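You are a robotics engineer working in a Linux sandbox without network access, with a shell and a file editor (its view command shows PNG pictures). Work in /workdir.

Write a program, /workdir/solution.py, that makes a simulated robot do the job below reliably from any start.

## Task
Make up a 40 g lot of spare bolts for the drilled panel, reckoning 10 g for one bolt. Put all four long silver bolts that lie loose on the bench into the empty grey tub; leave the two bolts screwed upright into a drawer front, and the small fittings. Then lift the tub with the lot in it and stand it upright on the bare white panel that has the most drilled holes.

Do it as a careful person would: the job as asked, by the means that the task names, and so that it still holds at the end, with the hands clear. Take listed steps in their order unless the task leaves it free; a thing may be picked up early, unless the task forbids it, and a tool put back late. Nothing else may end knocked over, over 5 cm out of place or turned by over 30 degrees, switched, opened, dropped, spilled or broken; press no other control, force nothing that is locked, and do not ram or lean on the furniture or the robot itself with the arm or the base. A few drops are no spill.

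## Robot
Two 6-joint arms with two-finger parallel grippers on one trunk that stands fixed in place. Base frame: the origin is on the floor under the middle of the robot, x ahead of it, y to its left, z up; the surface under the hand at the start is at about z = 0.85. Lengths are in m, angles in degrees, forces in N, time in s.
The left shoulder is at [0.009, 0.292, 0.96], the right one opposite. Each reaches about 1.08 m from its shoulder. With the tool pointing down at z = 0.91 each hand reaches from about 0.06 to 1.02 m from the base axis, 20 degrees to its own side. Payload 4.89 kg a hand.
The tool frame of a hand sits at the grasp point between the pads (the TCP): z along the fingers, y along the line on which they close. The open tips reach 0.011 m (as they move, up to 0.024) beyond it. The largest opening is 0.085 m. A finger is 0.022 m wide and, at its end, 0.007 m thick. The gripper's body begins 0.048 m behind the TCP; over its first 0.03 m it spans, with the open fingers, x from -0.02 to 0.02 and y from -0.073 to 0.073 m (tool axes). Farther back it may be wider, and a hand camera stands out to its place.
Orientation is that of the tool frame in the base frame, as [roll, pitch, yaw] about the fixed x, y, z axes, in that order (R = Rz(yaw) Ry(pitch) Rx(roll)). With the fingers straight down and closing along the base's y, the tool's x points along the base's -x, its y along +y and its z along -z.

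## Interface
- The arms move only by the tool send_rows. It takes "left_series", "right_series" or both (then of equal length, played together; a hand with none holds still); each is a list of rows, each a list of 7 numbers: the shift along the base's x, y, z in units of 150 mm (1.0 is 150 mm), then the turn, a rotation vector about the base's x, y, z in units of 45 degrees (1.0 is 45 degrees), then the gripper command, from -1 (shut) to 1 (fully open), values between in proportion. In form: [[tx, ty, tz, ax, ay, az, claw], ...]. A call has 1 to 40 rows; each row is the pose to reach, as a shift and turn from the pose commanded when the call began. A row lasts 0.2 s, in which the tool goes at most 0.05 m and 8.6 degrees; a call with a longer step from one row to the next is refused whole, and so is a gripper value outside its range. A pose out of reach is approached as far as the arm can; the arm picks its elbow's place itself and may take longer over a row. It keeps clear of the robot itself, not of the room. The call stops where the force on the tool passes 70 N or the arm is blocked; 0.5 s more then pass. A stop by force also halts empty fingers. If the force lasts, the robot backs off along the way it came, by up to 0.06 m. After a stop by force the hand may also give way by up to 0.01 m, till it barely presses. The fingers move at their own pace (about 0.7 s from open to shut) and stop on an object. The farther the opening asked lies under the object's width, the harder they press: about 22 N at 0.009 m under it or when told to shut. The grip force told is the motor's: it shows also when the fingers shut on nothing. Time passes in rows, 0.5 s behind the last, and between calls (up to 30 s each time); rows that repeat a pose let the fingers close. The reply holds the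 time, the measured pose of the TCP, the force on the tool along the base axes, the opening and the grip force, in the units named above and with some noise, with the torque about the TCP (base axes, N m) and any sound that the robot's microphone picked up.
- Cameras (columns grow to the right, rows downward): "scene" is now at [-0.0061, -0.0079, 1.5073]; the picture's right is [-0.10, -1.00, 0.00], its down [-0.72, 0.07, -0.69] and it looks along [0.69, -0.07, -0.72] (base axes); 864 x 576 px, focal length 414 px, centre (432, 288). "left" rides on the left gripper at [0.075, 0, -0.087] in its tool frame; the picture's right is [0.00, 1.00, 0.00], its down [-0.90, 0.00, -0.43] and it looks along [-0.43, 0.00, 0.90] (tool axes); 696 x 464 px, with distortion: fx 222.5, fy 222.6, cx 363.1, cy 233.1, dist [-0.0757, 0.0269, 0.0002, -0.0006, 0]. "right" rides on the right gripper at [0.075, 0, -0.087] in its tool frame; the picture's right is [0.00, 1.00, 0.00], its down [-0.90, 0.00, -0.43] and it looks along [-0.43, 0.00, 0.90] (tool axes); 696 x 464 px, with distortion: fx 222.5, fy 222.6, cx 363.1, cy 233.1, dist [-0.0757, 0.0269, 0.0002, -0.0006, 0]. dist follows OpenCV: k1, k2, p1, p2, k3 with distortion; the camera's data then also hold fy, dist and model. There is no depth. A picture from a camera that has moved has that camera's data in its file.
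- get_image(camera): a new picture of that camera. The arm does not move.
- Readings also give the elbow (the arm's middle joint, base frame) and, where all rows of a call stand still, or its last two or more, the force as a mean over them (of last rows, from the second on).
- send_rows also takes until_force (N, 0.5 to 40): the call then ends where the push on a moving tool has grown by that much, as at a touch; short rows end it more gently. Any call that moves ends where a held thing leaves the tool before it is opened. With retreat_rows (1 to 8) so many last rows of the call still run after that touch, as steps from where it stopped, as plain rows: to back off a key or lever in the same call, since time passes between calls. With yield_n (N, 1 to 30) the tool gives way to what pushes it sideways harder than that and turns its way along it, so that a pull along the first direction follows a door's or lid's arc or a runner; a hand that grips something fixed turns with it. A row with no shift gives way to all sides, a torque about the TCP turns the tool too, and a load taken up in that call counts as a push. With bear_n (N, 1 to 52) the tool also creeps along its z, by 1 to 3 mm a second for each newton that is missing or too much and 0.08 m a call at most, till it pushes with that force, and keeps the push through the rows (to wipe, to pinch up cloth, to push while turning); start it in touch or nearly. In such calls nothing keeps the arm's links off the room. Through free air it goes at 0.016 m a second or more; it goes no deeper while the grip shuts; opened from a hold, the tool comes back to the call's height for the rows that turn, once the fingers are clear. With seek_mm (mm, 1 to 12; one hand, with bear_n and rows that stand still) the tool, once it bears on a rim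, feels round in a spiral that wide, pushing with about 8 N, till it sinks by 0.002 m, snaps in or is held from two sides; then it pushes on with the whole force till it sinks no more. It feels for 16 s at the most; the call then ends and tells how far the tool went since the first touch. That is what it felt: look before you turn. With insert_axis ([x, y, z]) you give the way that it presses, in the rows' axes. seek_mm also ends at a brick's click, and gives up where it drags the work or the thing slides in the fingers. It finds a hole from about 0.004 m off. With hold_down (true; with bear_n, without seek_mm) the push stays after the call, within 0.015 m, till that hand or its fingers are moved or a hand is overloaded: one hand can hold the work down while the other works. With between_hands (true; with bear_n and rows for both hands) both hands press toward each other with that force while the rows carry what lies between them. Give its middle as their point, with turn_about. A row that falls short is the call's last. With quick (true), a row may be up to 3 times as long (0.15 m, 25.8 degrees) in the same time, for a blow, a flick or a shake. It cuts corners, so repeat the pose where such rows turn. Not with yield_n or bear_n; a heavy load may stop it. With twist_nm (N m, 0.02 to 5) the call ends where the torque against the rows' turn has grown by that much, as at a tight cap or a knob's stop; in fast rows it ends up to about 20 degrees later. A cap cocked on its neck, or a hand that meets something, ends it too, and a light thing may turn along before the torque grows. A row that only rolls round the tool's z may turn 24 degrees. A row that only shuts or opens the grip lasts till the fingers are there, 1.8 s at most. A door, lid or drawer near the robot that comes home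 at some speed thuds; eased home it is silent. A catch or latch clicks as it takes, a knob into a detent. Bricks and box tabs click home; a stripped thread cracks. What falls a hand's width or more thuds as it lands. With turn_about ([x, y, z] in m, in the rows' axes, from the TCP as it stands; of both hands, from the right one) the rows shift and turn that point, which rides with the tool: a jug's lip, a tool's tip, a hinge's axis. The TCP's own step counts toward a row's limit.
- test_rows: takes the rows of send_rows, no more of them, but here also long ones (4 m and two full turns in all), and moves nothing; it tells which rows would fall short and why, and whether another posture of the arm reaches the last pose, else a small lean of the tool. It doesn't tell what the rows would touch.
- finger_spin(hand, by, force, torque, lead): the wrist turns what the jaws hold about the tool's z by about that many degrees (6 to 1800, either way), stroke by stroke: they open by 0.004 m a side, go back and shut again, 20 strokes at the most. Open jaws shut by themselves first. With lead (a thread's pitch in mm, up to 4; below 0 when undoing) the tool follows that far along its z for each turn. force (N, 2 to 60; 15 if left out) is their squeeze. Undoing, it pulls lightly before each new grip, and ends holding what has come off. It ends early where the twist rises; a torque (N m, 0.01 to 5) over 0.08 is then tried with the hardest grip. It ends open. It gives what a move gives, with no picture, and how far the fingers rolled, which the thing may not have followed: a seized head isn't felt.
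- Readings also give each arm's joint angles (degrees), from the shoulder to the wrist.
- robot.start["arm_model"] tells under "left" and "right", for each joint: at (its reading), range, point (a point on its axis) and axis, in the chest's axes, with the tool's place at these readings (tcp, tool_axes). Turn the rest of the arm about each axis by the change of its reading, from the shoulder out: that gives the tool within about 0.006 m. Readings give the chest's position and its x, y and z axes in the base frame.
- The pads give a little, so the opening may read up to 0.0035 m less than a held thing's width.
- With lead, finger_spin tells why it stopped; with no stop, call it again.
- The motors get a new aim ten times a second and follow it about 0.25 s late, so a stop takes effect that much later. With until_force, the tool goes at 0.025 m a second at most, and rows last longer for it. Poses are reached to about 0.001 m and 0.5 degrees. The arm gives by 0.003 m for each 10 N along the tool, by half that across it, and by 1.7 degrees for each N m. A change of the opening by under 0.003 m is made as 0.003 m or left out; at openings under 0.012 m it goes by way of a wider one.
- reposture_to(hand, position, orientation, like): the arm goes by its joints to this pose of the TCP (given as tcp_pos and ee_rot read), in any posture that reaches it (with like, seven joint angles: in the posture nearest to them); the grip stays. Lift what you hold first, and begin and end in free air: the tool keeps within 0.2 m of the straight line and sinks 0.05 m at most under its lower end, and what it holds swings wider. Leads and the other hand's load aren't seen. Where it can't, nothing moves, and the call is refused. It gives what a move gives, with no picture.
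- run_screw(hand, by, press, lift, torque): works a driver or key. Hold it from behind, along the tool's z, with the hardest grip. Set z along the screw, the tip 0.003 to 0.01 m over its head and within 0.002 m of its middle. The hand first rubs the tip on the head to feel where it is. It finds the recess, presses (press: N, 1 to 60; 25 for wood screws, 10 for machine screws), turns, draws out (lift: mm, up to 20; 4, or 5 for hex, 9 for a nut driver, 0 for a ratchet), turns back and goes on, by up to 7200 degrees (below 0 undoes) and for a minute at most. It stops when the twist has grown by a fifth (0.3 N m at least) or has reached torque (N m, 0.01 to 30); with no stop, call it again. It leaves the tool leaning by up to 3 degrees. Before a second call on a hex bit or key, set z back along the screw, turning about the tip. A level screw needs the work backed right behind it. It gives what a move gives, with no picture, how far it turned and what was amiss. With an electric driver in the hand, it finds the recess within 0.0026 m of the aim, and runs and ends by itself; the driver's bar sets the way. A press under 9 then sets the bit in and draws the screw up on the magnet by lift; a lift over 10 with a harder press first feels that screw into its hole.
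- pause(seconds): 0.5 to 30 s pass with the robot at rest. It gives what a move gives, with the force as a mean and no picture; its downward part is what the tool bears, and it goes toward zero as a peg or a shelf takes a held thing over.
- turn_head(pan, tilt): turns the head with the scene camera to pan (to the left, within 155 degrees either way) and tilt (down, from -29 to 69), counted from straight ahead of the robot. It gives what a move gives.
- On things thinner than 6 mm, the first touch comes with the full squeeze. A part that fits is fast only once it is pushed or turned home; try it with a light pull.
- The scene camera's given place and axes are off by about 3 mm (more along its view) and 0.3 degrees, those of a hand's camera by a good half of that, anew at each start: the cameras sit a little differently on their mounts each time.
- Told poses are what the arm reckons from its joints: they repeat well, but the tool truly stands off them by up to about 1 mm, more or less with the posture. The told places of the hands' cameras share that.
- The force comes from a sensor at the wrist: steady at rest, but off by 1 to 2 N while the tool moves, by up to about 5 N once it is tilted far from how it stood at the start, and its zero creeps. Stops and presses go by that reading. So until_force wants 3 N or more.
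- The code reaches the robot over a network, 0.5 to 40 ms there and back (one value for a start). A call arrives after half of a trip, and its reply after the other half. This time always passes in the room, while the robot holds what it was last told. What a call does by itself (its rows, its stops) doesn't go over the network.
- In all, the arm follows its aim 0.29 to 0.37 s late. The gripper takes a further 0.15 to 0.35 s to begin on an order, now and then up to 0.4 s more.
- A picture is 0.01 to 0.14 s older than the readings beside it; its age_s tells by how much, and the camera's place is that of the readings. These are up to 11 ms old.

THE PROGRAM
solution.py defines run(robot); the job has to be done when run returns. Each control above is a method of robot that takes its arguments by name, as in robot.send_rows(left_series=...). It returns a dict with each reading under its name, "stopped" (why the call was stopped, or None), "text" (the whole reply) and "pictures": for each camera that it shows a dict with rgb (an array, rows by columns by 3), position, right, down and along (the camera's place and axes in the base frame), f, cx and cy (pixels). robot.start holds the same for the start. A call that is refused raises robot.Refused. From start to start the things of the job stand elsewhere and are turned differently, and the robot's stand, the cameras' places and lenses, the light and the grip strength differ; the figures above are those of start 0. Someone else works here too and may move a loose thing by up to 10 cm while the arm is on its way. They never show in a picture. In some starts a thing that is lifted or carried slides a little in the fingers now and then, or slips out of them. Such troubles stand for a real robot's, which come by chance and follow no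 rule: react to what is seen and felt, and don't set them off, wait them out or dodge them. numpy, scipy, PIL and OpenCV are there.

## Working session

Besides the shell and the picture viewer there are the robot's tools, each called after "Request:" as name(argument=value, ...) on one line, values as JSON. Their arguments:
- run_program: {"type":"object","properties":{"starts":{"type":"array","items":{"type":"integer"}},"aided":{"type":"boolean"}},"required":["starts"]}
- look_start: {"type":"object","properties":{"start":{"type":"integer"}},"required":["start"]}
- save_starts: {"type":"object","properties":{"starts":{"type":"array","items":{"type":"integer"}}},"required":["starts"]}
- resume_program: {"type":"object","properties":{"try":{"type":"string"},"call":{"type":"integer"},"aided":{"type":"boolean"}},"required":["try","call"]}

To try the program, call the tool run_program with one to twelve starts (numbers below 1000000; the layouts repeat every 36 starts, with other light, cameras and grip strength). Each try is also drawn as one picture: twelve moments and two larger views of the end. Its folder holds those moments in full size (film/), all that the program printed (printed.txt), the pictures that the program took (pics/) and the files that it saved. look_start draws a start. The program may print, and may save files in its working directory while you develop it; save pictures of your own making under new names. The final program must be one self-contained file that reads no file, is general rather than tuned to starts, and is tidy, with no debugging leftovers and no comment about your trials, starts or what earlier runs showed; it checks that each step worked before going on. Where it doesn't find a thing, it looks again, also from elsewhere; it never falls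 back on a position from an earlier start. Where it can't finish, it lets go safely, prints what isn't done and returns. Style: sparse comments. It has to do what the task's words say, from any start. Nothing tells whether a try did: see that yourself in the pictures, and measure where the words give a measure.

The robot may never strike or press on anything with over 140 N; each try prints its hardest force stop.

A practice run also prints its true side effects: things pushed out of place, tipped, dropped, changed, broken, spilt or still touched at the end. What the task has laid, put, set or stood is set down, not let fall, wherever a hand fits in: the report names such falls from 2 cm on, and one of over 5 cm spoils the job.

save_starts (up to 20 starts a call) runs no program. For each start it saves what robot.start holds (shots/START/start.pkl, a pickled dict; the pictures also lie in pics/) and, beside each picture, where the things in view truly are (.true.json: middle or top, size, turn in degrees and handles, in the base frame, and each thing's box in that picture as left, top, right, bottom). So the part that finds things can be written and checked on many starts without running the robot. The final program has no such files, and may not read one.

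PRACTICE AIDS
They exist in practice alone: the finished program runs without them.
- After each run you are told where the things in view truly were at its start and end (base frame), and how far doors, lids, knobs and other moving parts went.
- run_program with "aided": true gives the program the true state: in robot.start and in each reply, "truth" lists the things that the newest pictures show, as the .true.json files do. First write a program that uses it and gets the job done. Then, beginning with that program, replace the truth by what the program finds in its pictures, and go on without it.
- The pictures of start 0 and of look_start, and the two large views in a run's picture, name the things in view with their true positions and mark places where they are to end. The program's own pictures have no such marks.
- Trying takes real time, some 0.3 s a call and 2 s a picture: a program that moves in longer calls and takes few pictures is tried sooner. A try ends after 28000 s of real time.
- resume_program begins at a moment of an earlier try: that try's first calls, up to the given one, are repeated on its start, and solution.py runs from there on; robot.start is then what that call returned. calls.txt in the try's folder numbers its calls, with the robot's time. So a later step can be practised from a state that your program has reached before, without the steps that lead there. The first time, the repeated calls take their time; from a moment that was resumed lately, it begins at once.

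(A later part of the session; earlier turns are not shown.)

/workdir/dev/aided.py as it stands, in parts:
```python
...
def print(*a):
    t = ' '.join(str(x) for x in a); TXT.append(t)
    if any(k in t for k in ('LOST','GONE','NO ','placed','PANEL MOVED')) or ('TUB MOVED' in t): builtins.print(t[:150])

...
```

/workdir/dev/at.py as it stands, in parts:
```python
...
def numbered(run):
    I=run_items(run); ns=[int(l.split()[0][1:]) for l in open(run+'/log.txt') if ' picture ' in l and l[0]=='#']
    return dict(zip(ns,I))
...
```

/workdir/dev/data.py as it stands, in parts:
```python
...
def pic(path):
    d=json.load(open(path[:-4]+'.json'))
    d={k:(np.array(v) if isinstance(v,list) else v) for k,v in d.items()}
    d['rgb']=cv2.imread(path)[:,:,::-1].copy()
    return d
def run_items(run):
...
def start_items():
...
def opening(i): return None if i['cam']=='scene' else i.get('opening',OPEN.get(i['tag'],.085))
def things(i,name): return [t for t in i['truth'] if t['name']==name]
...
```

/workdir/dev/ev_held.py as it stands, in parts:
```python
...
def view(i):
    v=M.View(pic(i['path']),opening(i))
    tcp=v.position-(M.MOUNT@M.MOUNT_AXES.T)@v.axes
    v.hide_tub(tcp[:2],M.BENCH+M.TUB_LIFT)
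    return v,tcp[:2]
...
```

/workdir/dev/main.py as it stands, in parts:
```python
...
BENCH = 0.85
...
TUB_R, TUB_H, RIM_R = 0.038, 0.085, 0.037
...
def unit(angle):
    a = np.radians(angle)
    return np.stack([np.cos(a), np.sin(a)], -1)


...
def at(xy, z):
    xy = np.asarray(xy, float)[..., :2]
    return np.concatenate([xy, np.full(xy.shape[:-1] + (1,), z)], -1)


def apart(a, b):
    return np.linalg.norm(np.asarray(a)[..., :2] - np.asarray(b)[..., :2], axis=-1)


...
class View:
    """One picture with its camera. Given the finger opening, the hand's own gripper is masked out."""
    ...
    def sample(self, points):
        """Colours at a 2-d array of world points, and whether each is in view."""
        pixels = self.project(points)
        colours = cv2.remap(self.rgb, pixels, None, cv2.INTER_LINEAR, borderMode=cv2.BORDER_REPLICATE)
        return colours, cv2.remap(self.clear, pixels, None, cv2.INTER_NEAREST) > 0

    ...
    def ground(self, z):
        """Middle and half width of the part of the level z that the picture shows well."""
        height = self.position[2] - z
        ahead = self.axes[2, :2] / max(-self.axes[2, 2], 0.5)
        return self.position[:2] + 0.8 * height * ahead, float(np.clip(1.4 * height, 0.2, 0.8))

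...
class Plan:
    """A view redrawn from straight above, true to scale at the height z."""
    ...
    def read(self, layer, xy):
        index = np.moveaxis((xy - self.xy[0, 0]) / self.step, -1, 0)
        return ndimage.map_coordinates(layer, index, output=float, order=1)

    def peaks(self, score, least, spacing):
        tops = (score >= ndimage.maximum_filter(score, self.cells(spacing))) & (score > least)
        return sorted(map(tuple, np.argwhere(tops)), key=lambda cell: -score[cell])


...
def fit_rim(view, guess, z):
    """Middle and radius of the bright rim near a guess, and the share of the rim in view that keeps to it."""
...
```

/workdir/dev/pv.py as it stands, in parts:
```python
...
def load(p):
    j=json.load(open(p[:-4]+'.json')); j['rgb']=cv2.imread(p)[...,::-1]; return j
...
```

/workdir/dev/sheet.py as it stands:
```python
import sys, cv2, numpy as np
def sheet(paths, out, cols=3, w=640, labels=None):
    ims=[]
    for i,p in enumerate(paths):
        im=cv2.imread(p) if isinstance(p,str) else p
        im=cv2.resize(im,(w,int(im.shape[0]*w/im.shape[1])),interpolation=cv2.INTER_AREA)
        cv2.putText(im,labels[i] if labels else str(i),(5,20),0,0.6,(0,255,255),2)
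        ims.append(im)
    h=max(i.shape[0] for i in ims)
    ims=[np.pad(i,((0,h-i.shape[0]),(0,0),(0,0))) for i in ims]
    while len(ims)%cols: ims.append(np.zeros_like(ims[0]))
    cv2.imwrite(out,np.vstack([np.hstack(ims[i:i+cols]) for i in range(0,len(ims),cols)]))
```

Request:
run_program(starts=[79,86,109,113], aided=true)

```text
start 79: the program ran to its end; ended at 228 s after 130 calls; force stops 0; side effects: none; picture: runs/025_start79/film.png
truly, at the start (base frame, m): spare cam bolt middle [0.6, -0.138, 0.853], turned 180.0 degrees; glue tub middle [0.709, 0.124, 0.893], turned -74.0 degrees; spare cam bolt middle [0.692, -0.221, 0.853], turned -140.0 degrees; spare cam bolt middle [0.588, 0.148, 0.853], turned -80.0 degrees; spare cam bolt middle [0.7, 0.222, 0.853], turned 180.0 degrees; drilled panel middle [0.639, -0.438, 0.857], turned 107.0 degrees; side panel runner roller middle [0.818, 0.214, 0.868], turned to 0.0 degrees (shut 0.0, open 360.0)
truly, at the end (base frame, m): spare cam bolt middle [0.625, -0.449, 0.872], turned 31.0 degrees; glue tub middle [0.636, -0.435, 0.908], turned -117.0 degrees; spare cam bolt middle [0.656, -0.447, 0.875], turned -34.0 degrees; spare cam bolt middle [0.645, -0.437, 0.872], turned 86.0 degrees; spare cam bolt middle [0.644, -0.426, 0.876], turned 171.0 degrees; drilled panel middle [0.639, -0.438, 0.857], turned 107.0 degrees
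truly, parts that move: side panel runner roller turns from 0 (shut) to 360 (open) degrees: 0 at the start, 0 to 0 on the way, 0 at the end; right bench drawer slides from 0 (shut) to 380 (open) mm: 0 at the start, 0 to 0 on the way, 0 at the end; screwdriver bit turns from 0 (shut) to 360 (open) degrees: 0 at the start, 0 to 0 on the way, 0 at the end; clutch collar turns from 0 (shut) to 315 (open) degrees: 315 at the start, 315 to 315 on the way, 315 at the end; screwdriver trigger slides from 0 (shut) to 7 (open) mm: -0 at the start, -0 to -0 on the way, -0 at the end
Done: the tub with the four bolts stands on the drilled panel.

start 86: the program ran to its end; ended at 231 s after 143 calls; force stops 0; side effects: none; picture: runs/025_start86/film.png
truly, at the start (base frame, m): spare cam bolt middle [0.557, 0.362, 0.853], turned -135.0 degrees; glue tub middle [0.486, 0.472, 0.893], turned 52.0 degrees; spare cam bolt middle [0.681, 0.369, 0.853], turned -95.0 degrees; spare cam bolt middle [0.347, 0.556, 0.853], turned -35.0 degrees; spare cam bolt middle [0.373, 0.687, 0.853], turned -135.0 degrees; drilled panel middle [0.897, 0.255, 0.857], turned -105.0 degrees; inspection sticker middle [0.678, 0.557, 0.862], turned -38.0 degrees; drawer knob middle [0.638, 0.659, 0.871], turned -44.0 degrees; side panel runner roller middle [0.462, 0.765, 0.868], turned to 0.0 degrees (shut 0.0, open 360.0); plain drawer front middle [0.638, 0.659, 0.856], turned -44.0 degrees
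truly, at the end (base frame, m): spare cam bolt middle [0.901, 0.243, 0.872], turned -173.0 degrees; glue tub middle [0.894, 0.253, 0.908], turned 26.0 degrees; spare cam bolt middle [0.892, 0.259, 0.877], turned -64.0 degrees; spare cam bolt middle [0.891, 0.251, 0.879], turned 135.0 degrees; drilled panel middle [0.897, 0.255, 0.857], turned -105.0 degrees
truly, parts that move: side panel runner roller turns from 0 (shut) to 360 (open) degrees: 0 at the start, 0 to 0 on the way, 0 at the end; right bench drawer slides from 0 (shut) to 380 (open) mm: 0 at the start, 0 to 0 on the way, 0 at the end; screwdriver bit turns from 0 (shut) to 360 (open) degrees: 0 at the start, 0 to 0 on the way, 0 at the end; clutch collar turns from 0 (shut) to 315 (open) degrees: 315 at the start, 315 to 315 on the way, 315 at the end
Done: the tub with the four bolts stands on the drilled panel.

start 109: the program ran to its end; ended at 682 s after 484 calls; force stops 0; side effects: none; picture: runs/025_start109/film.png
truly, at the start (base frame, m): spare cam bolt middle [0.557, 0.362, 0.853], turned -135.0 degrees; glue tub middle [0.631, 0.446, 0.893], turned 30.0 degrees; spare cam bolt middle [0.681, 0.369, 0.853], turned -95.0 degrees; spare cam bolt middle [0.347, 0.556, 0.853], turned -35.0 degrees; spare cam bolt middle [0.373, 0.687, 0.853], turned -135.0 degrees; drilled panel middle [0.85, 0.249, 0.857], turned -104.0 degrees
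truly, at the end (base frame, m): spare cam bolt middle [0.557, 0.362, 0.853], turned -135.0 degrees; glue tub middle [0.631, 0.446, 0.893], turned 30.0 degrees; spare cam bolt middle [0.681, 0.369, 0.853], turned -95.0 degrees; spare cam bolt middle [0.347, 0.556, 0.853], turned -35.0 degrees; spare cam bolt middle [0.373, 0.687, 0.853], turned -135.0 degrees; drilled panel middle [0.85, 0.249, 0.857], turned -104.0 degrees
truly, parts that move: right bench drawer slides from 0 (shut) to 380 (open) mm: 0 at the start, 0 to 0 on the way, 0 at the end; side panel runner roller turns from 0 (shut) to 360 (open) degrees: 0 at the start, 0 to 0 on the way, 0 at the end
Trying again: the tub is lost from sight.
Trying again: the tub is lost from sight.
Trying again: the tub is lost from sight.
Trying again: the tub is lost from sight.
Trying again: the tub is lost from sight.
Trying again: the tub is lost from sight.
Trying again: the tub is lost from sight.
Trying again: the tub is lost from sight.
Trying again: the tub is lost from sight.
Trying again: the tub is lost from sight.
Trying again: the tub is lost from sight.
Trying again: the tub is lost from sight.
Trying again: the tub is lost from sight.
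Trying again: the tub is lost from sight.
Trying again: the tub is lost from sight.
Trying again: the tub is lost from sight.
Trying again: the tub is lost from sight.
Trying again: the tub is lost from sight.
Trying again: the tub is lost from sight.
Trying again: the tub is lost from sight.
Trying again: the tub is lost from sight.
Trying again: the tub is lost from sight.
Trying again: the tub is lost from sight.
Trying again: the tub is lost from sight.
Not done: too many attempts failed. 0 of 4 bolts are known to be in the tub, and the tub is not seen to stand on the drilled panel.

start 113: the program ran to its end; ended at 559 s after 300 calls; force stops 0; side effects: none; picture: runs/025_start113/film.png
truly, at the start (base frame, m): spare cam bolt middle [0.6, -0.138, 0.853], turned 180.0 degrees; glue tub middle [0.714, -0.09, 0.893], turned 12.0 degrees; spare cam bolt middle [0.588, 0.148, 0.853], turned -80.0 degrees; spare cam bolt middle [0.7, 0.222, 0.853], turned 180.0 degrees; drilled panel middle [0.823, -0.365, 0.857], turned 172.0 degrees
truly, at the end (base frame, m): glue tub middle [0.822, -0.364, 0.908], turned -6.0 degrees; spare cam bolt middle [0.803, -0.365, 0.872], turned -12.0 degrees; drilled panel middle [0.823, -0.365, 0.857], turned 172.0 degrees
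truly, parts that move: right bench drawer slides from 0 (shut) to 380 (open) mm: 0 at the start, 0 to 0 on the way, 0 at the end; side panel runner roller turns from 0 (shut) to 360 (open) degrees: 0 at the start, 0 to 0 on the way, 0 at the end; screwdriver bit turns from 0 (shut) to 360 (open) degrees: 0 at the start, 0 to 0 on the way, 0 at the end; spray bottle trigger turns from 0 (shut) to 20 (open) degrees: -0 at the start, -0 to -0 on the way, -0 at the end; left bench drawer slides from 0 (shut) to 380 (open) mm: 0 at the start, 0 to 0 on the way, 0 at the end; direction switch slides from 0 (shut) to 12 (open) mm: 0 at the start, 0 to 0 on the way, 0 at the end
Done: the tub with the four bolts stands on the drilled panel.
```

```bash
cd /workdir && sed -n 1,34p runs/025_start109/log.txt | cut -c1-170; python dev/at.py runs/025_start109 $(grep picture runs/025_start109/log.txt | head -4 | sed 's/#\([0-9]*\).*/\1/')
```

```text
#1 1.5 left n4  P[0.4104, 0.4197, 1.2] R[-179.9, -0.2, -180.0] F[-0.2, -0.1, 0.2] w0.0851 J[-22.4, -21.7, 0.0, 98.8, 76.8, 90.0, -22.4]  
#2 4.6 right n12  P[0.4096, -0.4201, 1.2] R[179.7, -0.1, -179.9] F[-0.2, 0.7, 0.1] w0.0851 J[-22.7, -21.9, 0.0, 98.9, 76.8, 89.7, -22.8]  
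#3 picture scene search
   spot_tub: True [0.6363, 0.4478] 0.85 err[5.3, 1.8] yaw30.0 tilt0
   spot_panel: True [0.8517, 0.2471] a75 h7 err[1.7, -1.9] yaw-104.0 tilt0
   spot_bolts: []
   search: True
#4 9.3 right n4  P[0.3777, -0.5673, 1.2002] R[-179.9, 0.2, -179.9] F[-0.1, 0.6, 0.1] w0.0851 J[-47.5, -22.1, 0.0, 99.1, 77.3, 89.9, -47.5]  
#5 12.4 left n12  P[0.631, 0.5071, 1.0101] R[179.9, 0.2, -84.5] F[0.1, -0.1, -0.2] w0.0851 J[-22.0, 12.2, 0.0, 96.1, 108.2, 90.2, 73.5]  
#6 picture left centre_over_tub
   spot_tub: False [0.6363, 0.4478] 0.85 err[5.3, 1.8] yaw30.0 tilt0
#7 picture scene centre_over_tub
   spot_tub: True [0.6363, 0.4478] 0.85 err[5.3, 1.8] yaw30.0 tilt0
#8 15.9 left n12  P[0.6305, 0.5073, 1.0098] R[180.0, -0.1, -174.6] F[-0.1, 0.3, 0.2] w0.0851 J[-22.1, 12.2, 0.0, 96.2, 108.3, 90.0, -16.8]  
#9 picture left centre_over_tub
   spot_tub: False [0.6363, 0.4478] 0.85 err[5.3, 1.8] yaw30.0 tilt0
   !! tub_has_gained: Mishap('the tub is lost from sight')
#10 17.1 left n2  P[0.6305, 0.5073, 1.0098] R[180.0, -0.1, -174.5] F[-0.4, 0.3, 0.1] w0.0851 J[-22.1, 12.2, 0.0, 96.2, 108.3, 90.0, -16.6]  
#11 17.9 left n1  P[0.6305, 0.5073, 1.0098] R[180.0, -0.1, -174.5] F[-0.2, 0.2, 0.1] w0.0851 J[-22.1, 12.2, 0.0, 96.2, 108.3, 90.0, -16.6]  
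#12 19.0 right n2  P[0.3778, -0.5675, 1.2] R[-179.7, 0.2, -179.9] F[0.1, 0.0, -0.3] w0.0851 J[-47.3, -22.1, 0.0, 99.1, 77.4, 90.1, -47.4]  
#13 19.9 right n1  P[0.3778, -0.5675, 1.2] R[-179.7, 0.2, -179.9] F[0.0, 0.1, -0.2] w0.0851 J[-47.3, -22.1, 0.0, 99.1, 77.4, 90.1, -47.4]  
#14 21.1 left n3  P[0.6304, 0.5073, 1.0608] R[180.0, 0.0, -174.5] F[-0.2, -0.1, -0.3] w0.0851 J[-22.1, 10.4, 0.0, 90.7, 101.0, 90.0, -16.6]  
#15 23.2 left n7  P[0.4096, 0.42, 1.1996] R[-180.0, 0.1, 179.8] F[-0.1, -0.3, -0.2] w0.0851 J[-22.6, -22.0, 0.0, 99.1, 77.1, 89.9, -22.7]  
#16 24.6 right n4  P[0.4097, -0.42, 1.2] R[-179.9, -0.2, -179.9] F[0.0, -0.1, -0.2] w0.0851 J[-22.4, -21.8, 0.0, 98.9, 76.9, 90.2, -22.5]  
#17 picture scene search
   spot_tub: True [0.6362, 0.4477] 0.85 err[5.2, 1.7] yaw30.0 tilt0
   spot_panel: True [0.8517, 0.2471] a75 h7 err[1.7, -1.9] yaw-104.0 tilt0
   spot_bolts: []
   search: True
   recover: sure0 likely0
#18 28.8 right n4  P[0.377, -0.5686, 1.1995] R[179.4, 0.4, 179.7] F[0.2, 0.7, 0.0] w0.0851 J[-48.1, -22.0, 0.0, 99.0, 76.9, 89.3, -47.8]  
#19 31.8 left n12  P[0.6303, 0.5072, 1.0106] R[-180.0, 0.1, -84.4] F[-0.2, 0.5, 0.6] w0.0851 J[-22.1, 12.1, 0.0, 96.2, 108.2, 90.1, 73.5]  
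#20 picture left centre_over_tub
   spot_tub: False [0.6362, 0.4477] 0.85 err[5.2, 1.7] yaw30.0 tilt0
3 runs/025_start109/pics/003_scene.png
6 runs/025_start109/pics/007_left.png
7 runs/025_start109/pics/008_scene.png
9 runs/025_start109/pics/010_left.png
```

View /workdir/dev/s1.png

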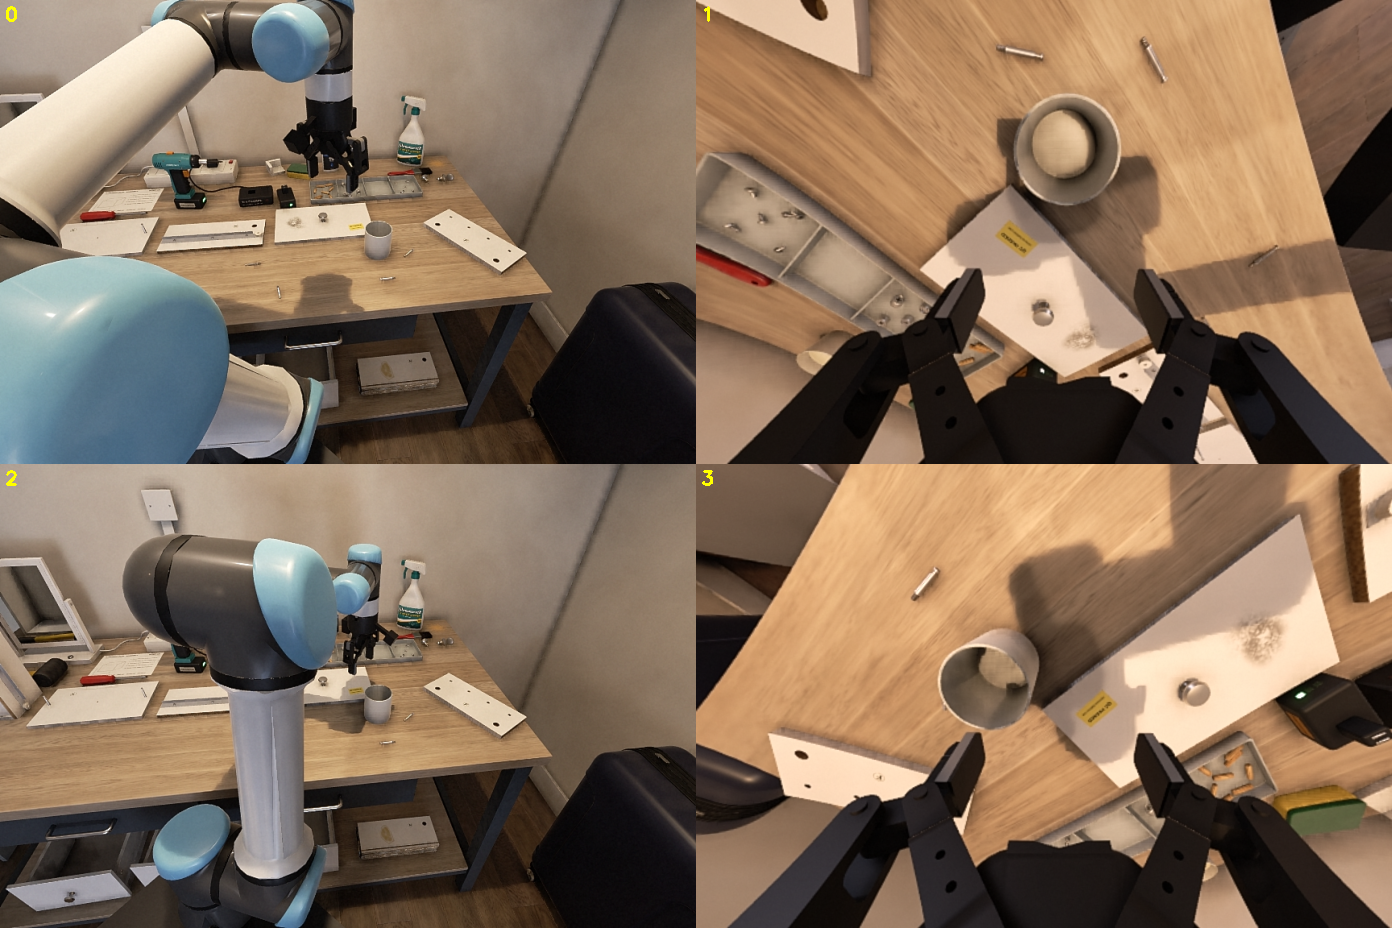

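```bash
cd /workdir && sed -i 's/print(.  score %.2f.%score\[cell\], .off., np.round(1000\*(plan.xy\[cell\]-xy),1), c,/print("  score %.2f"%score[cell], "off", np.round(1000*(plan.xy[cell]-xy),1), c[0].round(4), round(c[1],2),/' dev/why_tub.py && python dev/why_tub.py runs/025_start109 6 9 20
```

```text
6 runs/025_start109/pics/007_left.png [[0.631, 0.446, 0.893]]
  score 0.63 off [14.4  2.9] [0.6446 0.4504 0.0371] 0.35 warm 0.49 wood 0.66
  score 0.51 off [58.7 79.1] [0.6888 0.5227 0.0375] 0.46 warm 0.46 wood 0.66
  score 0.46 off [145.2 -63.1] [0.7766 0.3891 0.0309] 0.0 warm 0.62 wood 0.66
9 runs/025_start109/pics/010_left.png [[0.631, 0.446, 0.893]]
  score 0.74 off [ 2.9 -0.1] [0.6339 0.4482 0.0375] 0.77 warm 0.35 wood 0.66
  score 0.50 off [-67.7  58. ] [0.5625 0.5057 0.0381] 0.25 warm 0.52 wood 0.66
  score 0.47 off [33.6 97.9] [0.6674 0.5493 0.0347] 0.45 warm 0.30 wood 0.66
20 runs/025_start109/pics/024_left.png [[0.631, 0.446, 0.893]]
  score 0.62 off [12.6  5.4] [0.644  0.4505 0.0371] 0.36 warm 0.46 wood 0.65
  score 0.53 off [59.4 80.7] [0.6915 0.5285 0.035 ] 0.37 warm 0.31 wood 0.65
  score 0.51 off [145.  -63.1] [0.7752 0.3822 0.037 ] 0.0 warm 0.62 wood 0.65
```

```bash
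cd /workdir && cat > dev/rimprof.py <<'EOF'
import sys; sys.path.insert(0,'dev')
from at import *
ims=[]
for a in sys.argv[1:]:
    r,n=a.split(':'); i=numbered(r)[int(n)]; v=View(pic(i['path']),opening(i)); t=things(i,'glue tub')[0]; xy=np.array(t['centre'][:2])
    z=t['foot_top_z'][0]+TUB_H
    p=Plan(v,xy,0.06,z,0.0003); im=(p.rgb*p.seen[...,None])[:,:,::-1].astype(np.uint8).copy()
    for q in unit(np.arange(0,360,10))*RIM_R/0.0003+200: cv2.circle(im,(int(q[1]),int(q[0])),1,(0,255,0),-1)
    ims.append(im)
    radii=np.arange(0.02,0.055,0.0002)
    c,seen=v.sample(at(xy+unit(np.arange(0,360,1))[:,None]*radii[:,None],z))
    ims.append(cv2.resize((c*seen[...,None])[:,:,::-1].astype(np.uint8).transpose(1,0,2),(401,401)))
sheet(ims,'dev/s1.png',4,348)
EOF
python dev/rimprof.py runs/025_start109:6 runs/025_start109:9 runs/025_start109:20 runs/025_start79:6
```

```text
(no output)
```

View /workdir/dev/s1.png

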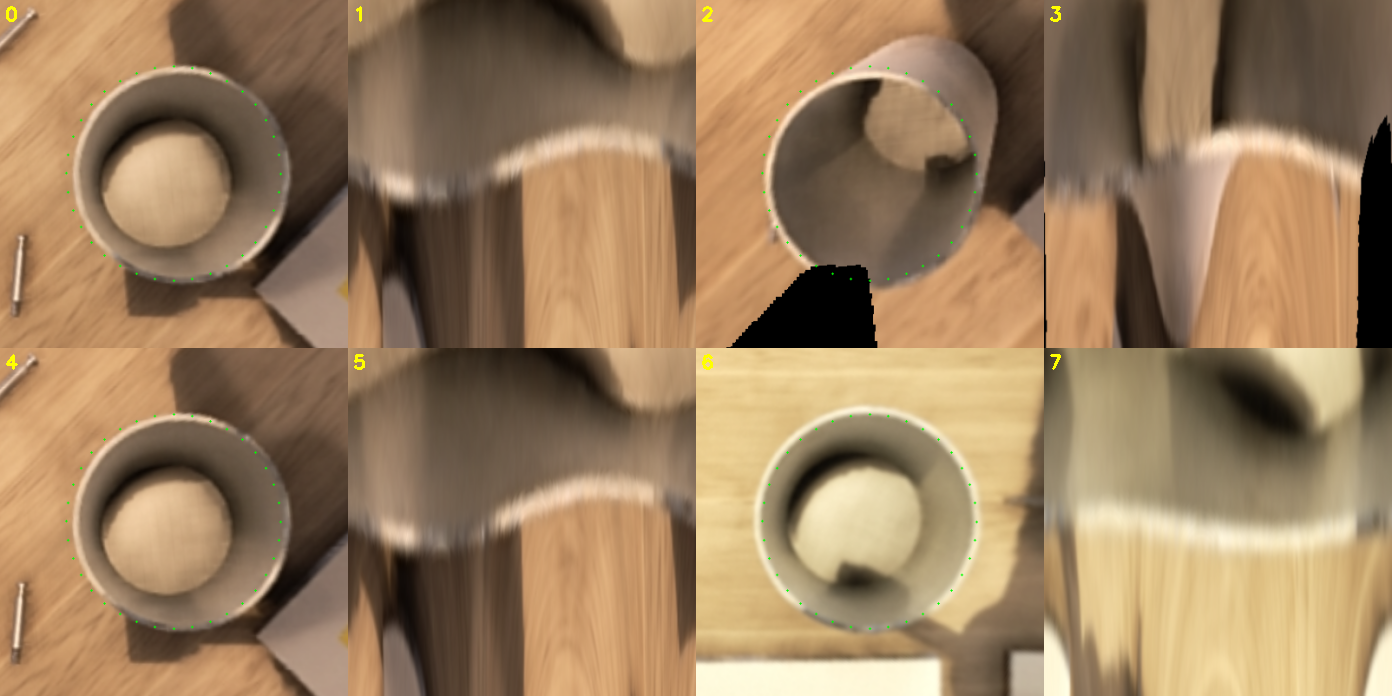

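```bash
cd /workdir && cat > dev/ev_tub4.py <<'EOF'
import sys; sys.path.insert(0,'dev')
from data import *
from multiprocessing import Pool
from main import *
def items():
    out=[i for i in start_items() if i['cam']=='scene']
    for r in sorted(glob.glob('runs/0[12][0-9]_start*')):
        if not os.path.exists(r+'/log.pkl'): continue
        try: its=run_items(r)
        except AssertionError: continue
        its=its[:12] if '109' in r else its[:80]
        out+=its if r[-2:] in('79','09') else its[int(r[-1])%2::2]
    return out
def ring_mean(plan, layer_for_ray, r=RIM_R):
    pass
def maps(view, z, eps=0.02):
    centre, half = view.ground(z)
    plan = Plan(view, centre, half, z, float(np.clip(half / 200, 0.001, 0.002)))
    grain=view.grain(centre, z)
    inset = max(0.004, 2 * grain)
    light = cv2.GaussianBlur(plan.light, (0, 0), 0.001 / plan.step)
    slopes=[ndimage.gaussian_filter(layer,0.0008/plan.step,order=(1,0))+1j*ndimage.gaussian_filter(layer,0.0008/plan.step,order=(0,1)) for layer in (plan.light,plan.warmth)]
    sq=ndimage.gaussian_filter(sum(s*s for s in slopes),0.001/plan.step); mag=ndimage.gaussian_filter(sum(abs(s)**2 for s in slopes),0.001/plan.step)
    edge=sq/(mag+(eps*plan.step/0.001)**2)
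    score, align, pos, count = (np.zeros_like(light) for _ in range(4))
    for ray in unit(np.arange(0, 360, 10)):
        outer, inner = (tuple(-np.round(ray * r / plan.step).astype(int)) for r in (RIM_R, RIM_R - inset))
        seen = np.roll(plan.seen, outer, (0, 1)) & np.roll(plan.seen, inner, (0, 1))
        t=np.tanh((np.roll(light, outer, (0, 1)) - np.roll(light, inner, (0, 1))) / 0.12)
        score += seen * t; pos+=seen*np.maximum(t,0)
        align += seen * (np.roll(edge,outer,(0,1))*complex(ray[0],-ray[1])**2).real
        count += seen
    n=np.maximum(count, 20)
    return plan,score/n,align/n,pos/n
def one(i):
    t=things(i,'glue tub'); view=View(pic(i['path']),opening(i)); out=[]
    foot=t[0]['foot_top_z'][0] if t else BENCH
    if foot>0.87: return None
    z=foot+TUB_H
    plan,score,align,pos=maps(view,z)
    both=(align+pos)/2
    for cell in plan.peaks(both, 0.3, 0.03)[:5]:
        c,rd=fit_rim(view,plan.xy[cell],z)
        wall = plan.xy[cell] + 0.029 * unit(np.arange(0, 360, 10))
        wall = wall[plan.read(plan.seen, wall) > 0.5]
        warm=view.wood[1]-np.median(plan.read(plan.warmth, wall)) if len(wall)>10 else -1
        T=np.array(t[0]['centre']) if t else np.array([9,9])
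        out.append(dict(err=apart(plan.xy[cell],T),ferr=apart(c,T),score=score[cell],align=align[cell],pos=pos[cell],r=c[2],round=rd,warm=warm))
    vis=view.sample(at(T+RIM_R*unit(np.arange(0,360,10))[None],z))[1].mean() if t and out else 0
    return dict(path=i['path'],tag=i['tag'],cam=i['cam'],has=bool(t),c=out,vis=vis)
if __name__=='__main__':
    I=items(); print(len(I))
    with Pool(2) as p: res=[r for r in p.map(one,I,20) if r]
    pickle.dump(res,open('dev/tub4.pkl','wb'))
EOF
OMP_NUM_THREADS=1 timeout 575 python dev/ev_tub4.py
cat > dev/an_tub4.py <<'EOF'
import pickle, numpy as np
R=pickle.load(open('dev/tub4.pkl','rb'))
for cam in ('scene','hand'):
    C=[dict(c,path=r['path'],tag=r['tag'],vis=r['vis']) for r in R if (r['cam']=='scene')==(cam=='scene') for c in r['c'] if c['warm']>0.06]
    g=np.array([c['err']<0.012 for c in C]); vis=np.array([c['vis']>0.62 for c in C]); bad=np.array([c['err']>0.018 for c in C])
    print(cam,len(C),(g&vis).sum())
    for name,f in dict(score=lambda c:c['score'],align=lambda c:c['align'],ap=lambda c:c['align']+c['pos'],ar=lambda c:c['align']+c['round'],apr=lambda c:c['align']+c['pos']+c['round']).items():
        v=np.array([f(c) for c in C])
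        print('  ',name,'bad',np.sort(v[bad])[::-1][:5].round(2),'good',np.sort(v[g&vis])[:9].round(2),np.percentile(v[g&vis],[2,5,50]).round(2))
for r in R:
    if '109' in r['path'] and r['cam']!='scene': print(r['path'],{k:round(float(v),3) for k,v in r['c'][0].items()})
EOF
python dev/an_tub4.py
```

```text
1563multiprocessing.pool.RemoteTraceback: 
"""
Traceback (most recent call last):
  File "/workdir/dev/ev_tub4.py", line 49, in one
    vis=view.sample(at(T+RIM_R*unit(np.arange(0,360,10))[None],z))[1].mean() if t and out else 0
                       ~^~~~~~~~~~~~~~~~~~~~~~~~~~~~~~~~~~~~~~
ValueError: operands could not be broadcast together with shapes (3,) (1,36,2) 
"""

The above exception was the direct cause of the following exception:

Traceback (most recent call last):
  File "/workdir/dev/ev_tub4.py", line 53, in <module>
    with Pool(2) as p: res=[r for r in p.map(one,I,20) if r]
                                       ~~~~~^^^^^^^^^^
ValueError: operands could not be broadcast together with shapes (3,) (1,36,2) 
Traceback (most recent call last):
  File "/workdir/dev/an_tub4.py", line 2, in <module>
    R=pickle.load(open('dev/tub4.pkl','rb'))
                  ~~~~^^^^^^^^^^^^^^^^^^^^^
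FileNotFoundError: [Errno 2] No such file or directory: 'dev/tub4.pkl'
```

```bash
cd /workdir && sed -i "s/T=np.array(t\[0\]\['centre'\]) if t/T=np.array(t[0]['centre'][:2]) if t/" dev/ev_tub4.py && OMP_NUM_THREADS=1 timeout 575 python dev/ev_tub4.py && python dev/an_tub4.py
```

```text
1563
scene 1151 255
   score bad [0.91 0.85 0.84 0.83 0.83] good [0.48 0.59 0.61 0.61 0.65 0.71 0.74 0.74 0.76] [0.71 0.8  0.98]
   align bad [0.71 0.6  0.59 0.59 0.59] good [0.32 0.43 0.48 0.49 0.52 0.55 0.57 0.59 0.59] [0.55 0.62 0.77]
   ap bad [1.42 1.41 1.41 1.41 1.41] good [0.81 1.05 1.14 1.25 1.34 1.36 1.37 1.42 1.44] [1.36 1.49 1.75]
   ar bad [1.1  1.1  1.08 1.08 1.07] good [0.78 0.92 1.12 1.16 1.23 1.33 1.34 1.45 1.45] [1.33 1.48 1.72]
   apr bad [1.94 1.91 1.9  1.89 1.89] good [1.26 1.53 1.78 1.88 2.05 2.07 2.2  2.26 2.28] [2.08 2.32 2.7 ]
hand 4665 760
   score bad [0.88 0.86 0.86 0.86 0.85] good [0.39 0.47 0.51 0.59 0.6  0.6  0.68 0.68 0.68] [0.75 0.85 0.98]
   align bad [0.8  0.78 0.78 0.77 0.75] good [0.5  0.53 0.56 0.57 0.57 0.61 0.63 0.74 0.82] [0.85 0.87 0.94]
   ap bad [1.52 1.47 1.45 1.45 1.43] good [1.15 1.18 1.18 1.23 1.27 1.3  1.35 1.49 1.5 ] [1.71 1.77 1.92]
   ar bad [1.51 1.46 1.39 1.39 1.39] good [1.5  1.5  1.53 1.55 1.55 1.57 1.57 1.58 1.59] [1.62 1.71 1.93]
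   apr bad [2.15 2.14 2.12 2.12 2.11] good [2.11 2.15 2.17 2.23 2.25 2.26 2.27 2.3  2.33] [2.47 2.6  2.9 ]
runs/013_start46/pics/109_left.png {'err': 0.027, 'ferr': 0.029, 'score': 0.63, 'align': 0.391, 'pos': 0.721, 'r': 0.036, 'round': 0.489, 'warm': 0.149}
runs/013_start50/pics/109_left.png {'err': 0.002, 'ferr': 0.002, 'score': 0.966, 'align': 0.963, 'pos': 0.966, 'r': 0.036, 'round': 1.0, 'warm': 0.32}
runs/013_start51/pics/109_right.png {'err': 0.001, 'ferr': 0.001, 'score': 0.994, 'align': 0.944, 'pos': 0.994, 'r': 0.037, 'round': 1.0, 'warm': 0.399}
runs/021_start61/pics/109_left.png {'err': 0.001, 'ferr': 0.001, 'score': 0.987, 'align': 0.939, 'pos': 0.987, 'r': 0.037, 'round': 1.0, 'warm': 0.368}
runs/021_start73/pics/109_left.png {'err': 0.002, 'ferr': 0.002, 'score': 0.996, 'align': 0.931, 'pos': 0.996, 'r': 0.037, 'round': 0.981, 'warm': 0.42}
runs/025_start109/pics/007_left.png {'err': 0.002, 'ferr': 0.002, 'score': 0.391, 'align': 0.905, 'pos': 0.593, 'r': 0.036, 'round': 0.75, 'warm': 0.282}
runs/025_start109/pics/010_left.png {'err': 0.003, 'ferr': 0.004, 'score': 0.74, 'align': 0.866, 'pos': 0.83, 'r': 0.038, 'round': 0.769, 'warm': 0.31}
runs/025_start109/pics/024_left.png {'err': 0.002, 'ferr': 0.003, 'score': 0.471, 'align': 0.912, 'pos': 0.623, 'r': 0.036, 'round': 0.722, 'warm': 0.275}
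runs/025_start109/pics/027_left.png {'err': 0.003, 'ferr': 0.004, 'score': 0.707, 'align': 0.861, 'pos': 0.819, 'r': 0.037, 'round': 0.8, 'warm': 0.297}
runs/025_start109/pics/041_left.png {'err': 0.002, 'ferr': 0.003, 'score': 0.511, 'align': 0.902, 'pos': 0.653, 'r': 0.036, 'round': 0.778, 'warm': 0.274}
runs/025_start109/pics/044_left.png {'err': 0.003, 'ferr': 0.004, 'score': 0.751, 'align': 0.869, 'pos': 0.839, 'r': 0.038, 'round': 0.8, 'warm': 0.309}
```

```bash
cd /workdir && cat > dev/an_tub4.py <<'EOF'
import pickle, numpy as np
R=pickle.load(open('dev/tub4.pkl','rb'))
def show(c): print('   ',c['path'][5:],c['tag'][:8],' '.join('%s %.3f'%(k,c[k]) for k in('err','ferr','score','align','pos','r','round','vis')))
for cam in ('scene','hand'):
    C=[dict(c,path=r['path'],tag=r['tag'],vis=r['vis']) for r in R if (r['cam']=='scene')==(cam=='scene') for c in r['c'] if c['warm']>0.06]
    f=lambda c:c['align']+c['round']
    print(cam,'bad'); [show(c) for c in sorted([c for c in C if c['err']>0.018 and abs(c['r']-0.037)<0.003],key=f)[::-1][:6]]
    print(cam,'good'); [show(c) for c in sorted([c for c in C if c['err']<0.012 and c['vis']>0.62],key=f)[:9]]
    print(cam,'radius out',sum(c['err']<0.012 and c['vis']>0.62 and abs(c['r']-0.037)>0.003 for c in C))
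    M=[r for r in R if (r['cam']=='scene')==(cam=='scene') and r['vis']>0.62 and not any(c['err']<0.012 and c['warm']>0.06 for c in r['c'])]
    print('no peak',len(M),[(r['path'][5:],r['tag'],round(float(r['vis']),2)) for r in M if cam=='hand'][:12])
EOF
python dev/an_tub4.py
```

```text
scene bad
    012_start42/pics/134_scene.png search err 0.737 ferr 0.731 score 0.849 align 0.554 pos 0.849 r 0.038 round 0.542 vis 1.000
    010_start11/pics/038_scene.png inspect err 0.620 ferr 0.616 score 0.493 align 0.568 pos 0.653 r 0.034 round 0.528 vis 1.000
    024_start79/pics/149_scene.png inspect err 0.663 ferr 0.663 score 0.714 align 0.542 pos 0.821 r 0.039 round 0.542 vis 1.000
    012_start42/pics/242_scene.png search err 0.752 ferr 0.748 score 0.615 align 0.511 pos 0.758 r 0.034 round 0.569 vis 1.000
    024_start79/pics/054_scene.png search err 0.665 ferr 0.661 score 0.798 align 0.588 pos 0.812 r 0.038 round 0.486 vis 1.000
    012_start42/pics/003_scene.png search err 0.738 ferr 0.732 score 0.811 align 0.544 pos 0.811 r 0.039 round 0.528 vis 1.000
scene good
    021_start98/pics/061_scene.png inspect err 0.007 ferr 0.008 score 0.481 align 0.322 pos 0.484 r 0.036 round 0.458 vis 1.000
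    013_start44/pics/037_scene.png inspect err 0.006 ferr 0.005 score 0.614 align 0.433 pos 0.614 r 0.037 round 0.486 vis 1.000
    013_start50/pics/062_scene.png inspect err 0.005 ferr 0.003 score 0.650 align 0.479 pos 0.659 r 0.036 round 0.639 vis 1.000
    012_start16/pics/015_scene.png inspect err 0.001 ferr 0.004 score 0.611 align 0.523 pos 0.722 r 0.036 round 0.639 vis 1.000
    024_start88/pics/014_scene.png inspect err 0.003 ferr 0.004 score 0.738 align 0.550 pos 0.819 r 0.037 round 0.681 vis 1.000
    013_start52/pics/015_scene.png inspect err 0.003 ferr 0.004 score 0.594 align 0.623 pos 0.742 r 0.038 round 0.708 vis 1.000
    024_start86/pics/098_scene.png search err 0.004 ferr 0.003 score 0.828 align 0.595 pos 0.859 r 0.037 round 0.750 vis 1.000
    024_start86/pics/144_scene.png search err 0.003 ferr 0.003 score 0.763 align 0.667 pos 0.836 r 0.037 round 0.778 vis 1.000
    024_start86/pics/003_scene.png search err 0.003 ferr 0.003 score 0.770 align 0.626 pos 0.844 r 0.037 round 0.819 vis 1.000
scene radius out 0
no peak 13 []
hand bad
    013_start44/pics/099_left.png centre_o err 0.223 ferr 0.224 score 0.705 align 0.748 pos 0.775 r 0.038 round 0.596 vis 0.750
    018_start62/pics/085_left.png take_bol err 0.256 ferr 0.255 score 0.623 align 0.656 pos 0.684 r 0.037 round 0.679 vis 0.750
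    021_start63/pics/036_right.png centre_o err 0.234 ferr 0.236 score 0.335 align 0.778 pos 0.638 r 0.039 round 0.500 vis 1.000
    024_start85/pics/007_left.png centre_o err 0.214 ferr 0.214 score 0.426 align 0.740 pos 0.641 r 0.038 round 0.519 vis 1.000
    018_start57/pics/012_right.png inspect err 0.029 ferr 0.027 score 0.677 align 0.532 pos 0.763 r 0.038 round 0.714 vis 0.472
    024_start87/pics/064_right.png centre_o err 0.092 ferr 0.096 score 0.619 align 0.467 pos 0.696 r 0.038 round 0.750 vis 1.000
hand good
    025_start113/pics/268_right.png look_ove err 0.002 ferr 0.002 score 0.586 align 0.572 pos 0.609 r 0.037 round 0.931 vis 1.000
    015_start2/pics/034_right.png look_ove err 0.005 ferr 0.005 score 0.602 align 0.503 pos 0.645 r 0.038 round 1.000 vis 1.000
    015_start16/pics/045_left.png look_ove err 0.005 ferr 0.005 score 0.691 align 0.530 pos 0.699 r 0.037 round 1.000 vis 0.806
    024_start79/pics/126_left.png centre_o err 0.001 ferr 0.002 score 0.756 align 0.866 pos 0.862 r 0.038 round 0.680 vis 0.722
    018_start57/pics/093_left.png look_ove err 0.002 ferr 0.003 score 0.602 align 0.561 pos 0.624 r 0.037 round 0.986 vis 1.000
    024_start79/pics/074_left.png centre_o err 0.001 ferr 0.002 score 0.875 align 0.880 pos 0.896 r 0.038 round 0.692 vis 0.750
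    011_start3/pics/214_right.png look_ove err 0.003 ferr 0.004 score 0.685 align 0.574 pos 0.692 r 0.037 round 1.000 vis 1.000
    024_start79/pics/080_left.png centre_o err 0.002 ferr 0.002 score 0.753 align 0.853 pos 0.836 r 0.038 round 0.731 vis 0.722
    024_start79/pics/116_left.png centre_o err 0.001 ferr 0.002 score 0.824 align 0.846 pos 0.861 r 0.038 round 0.740 vis 0.750
hand radius out 0
no peak 9 [('011_start3/pics/155_right.png', 'look_over', 1.0), ('015_start43/pics/058_right.png', 'look_over', 1.0), ('022_start78/pics/010_right.png', 'centre_over_tub', 1.0), ('024_start72/pics/060_left.png', 'inspect', 0.67), ('025_start113/pics/060_left.png', 'look_over', 1.0), ('025_start113/pics/184_left.png', 'look_over', 1.0), ('025_start113/pics/207_left.png', 'inspect', 1.0), ('025_start113/pics/274_left.png', 'look_over', 1.0), ('025_start113/pics/282_left.png', 'look_over', 0.75)]
```

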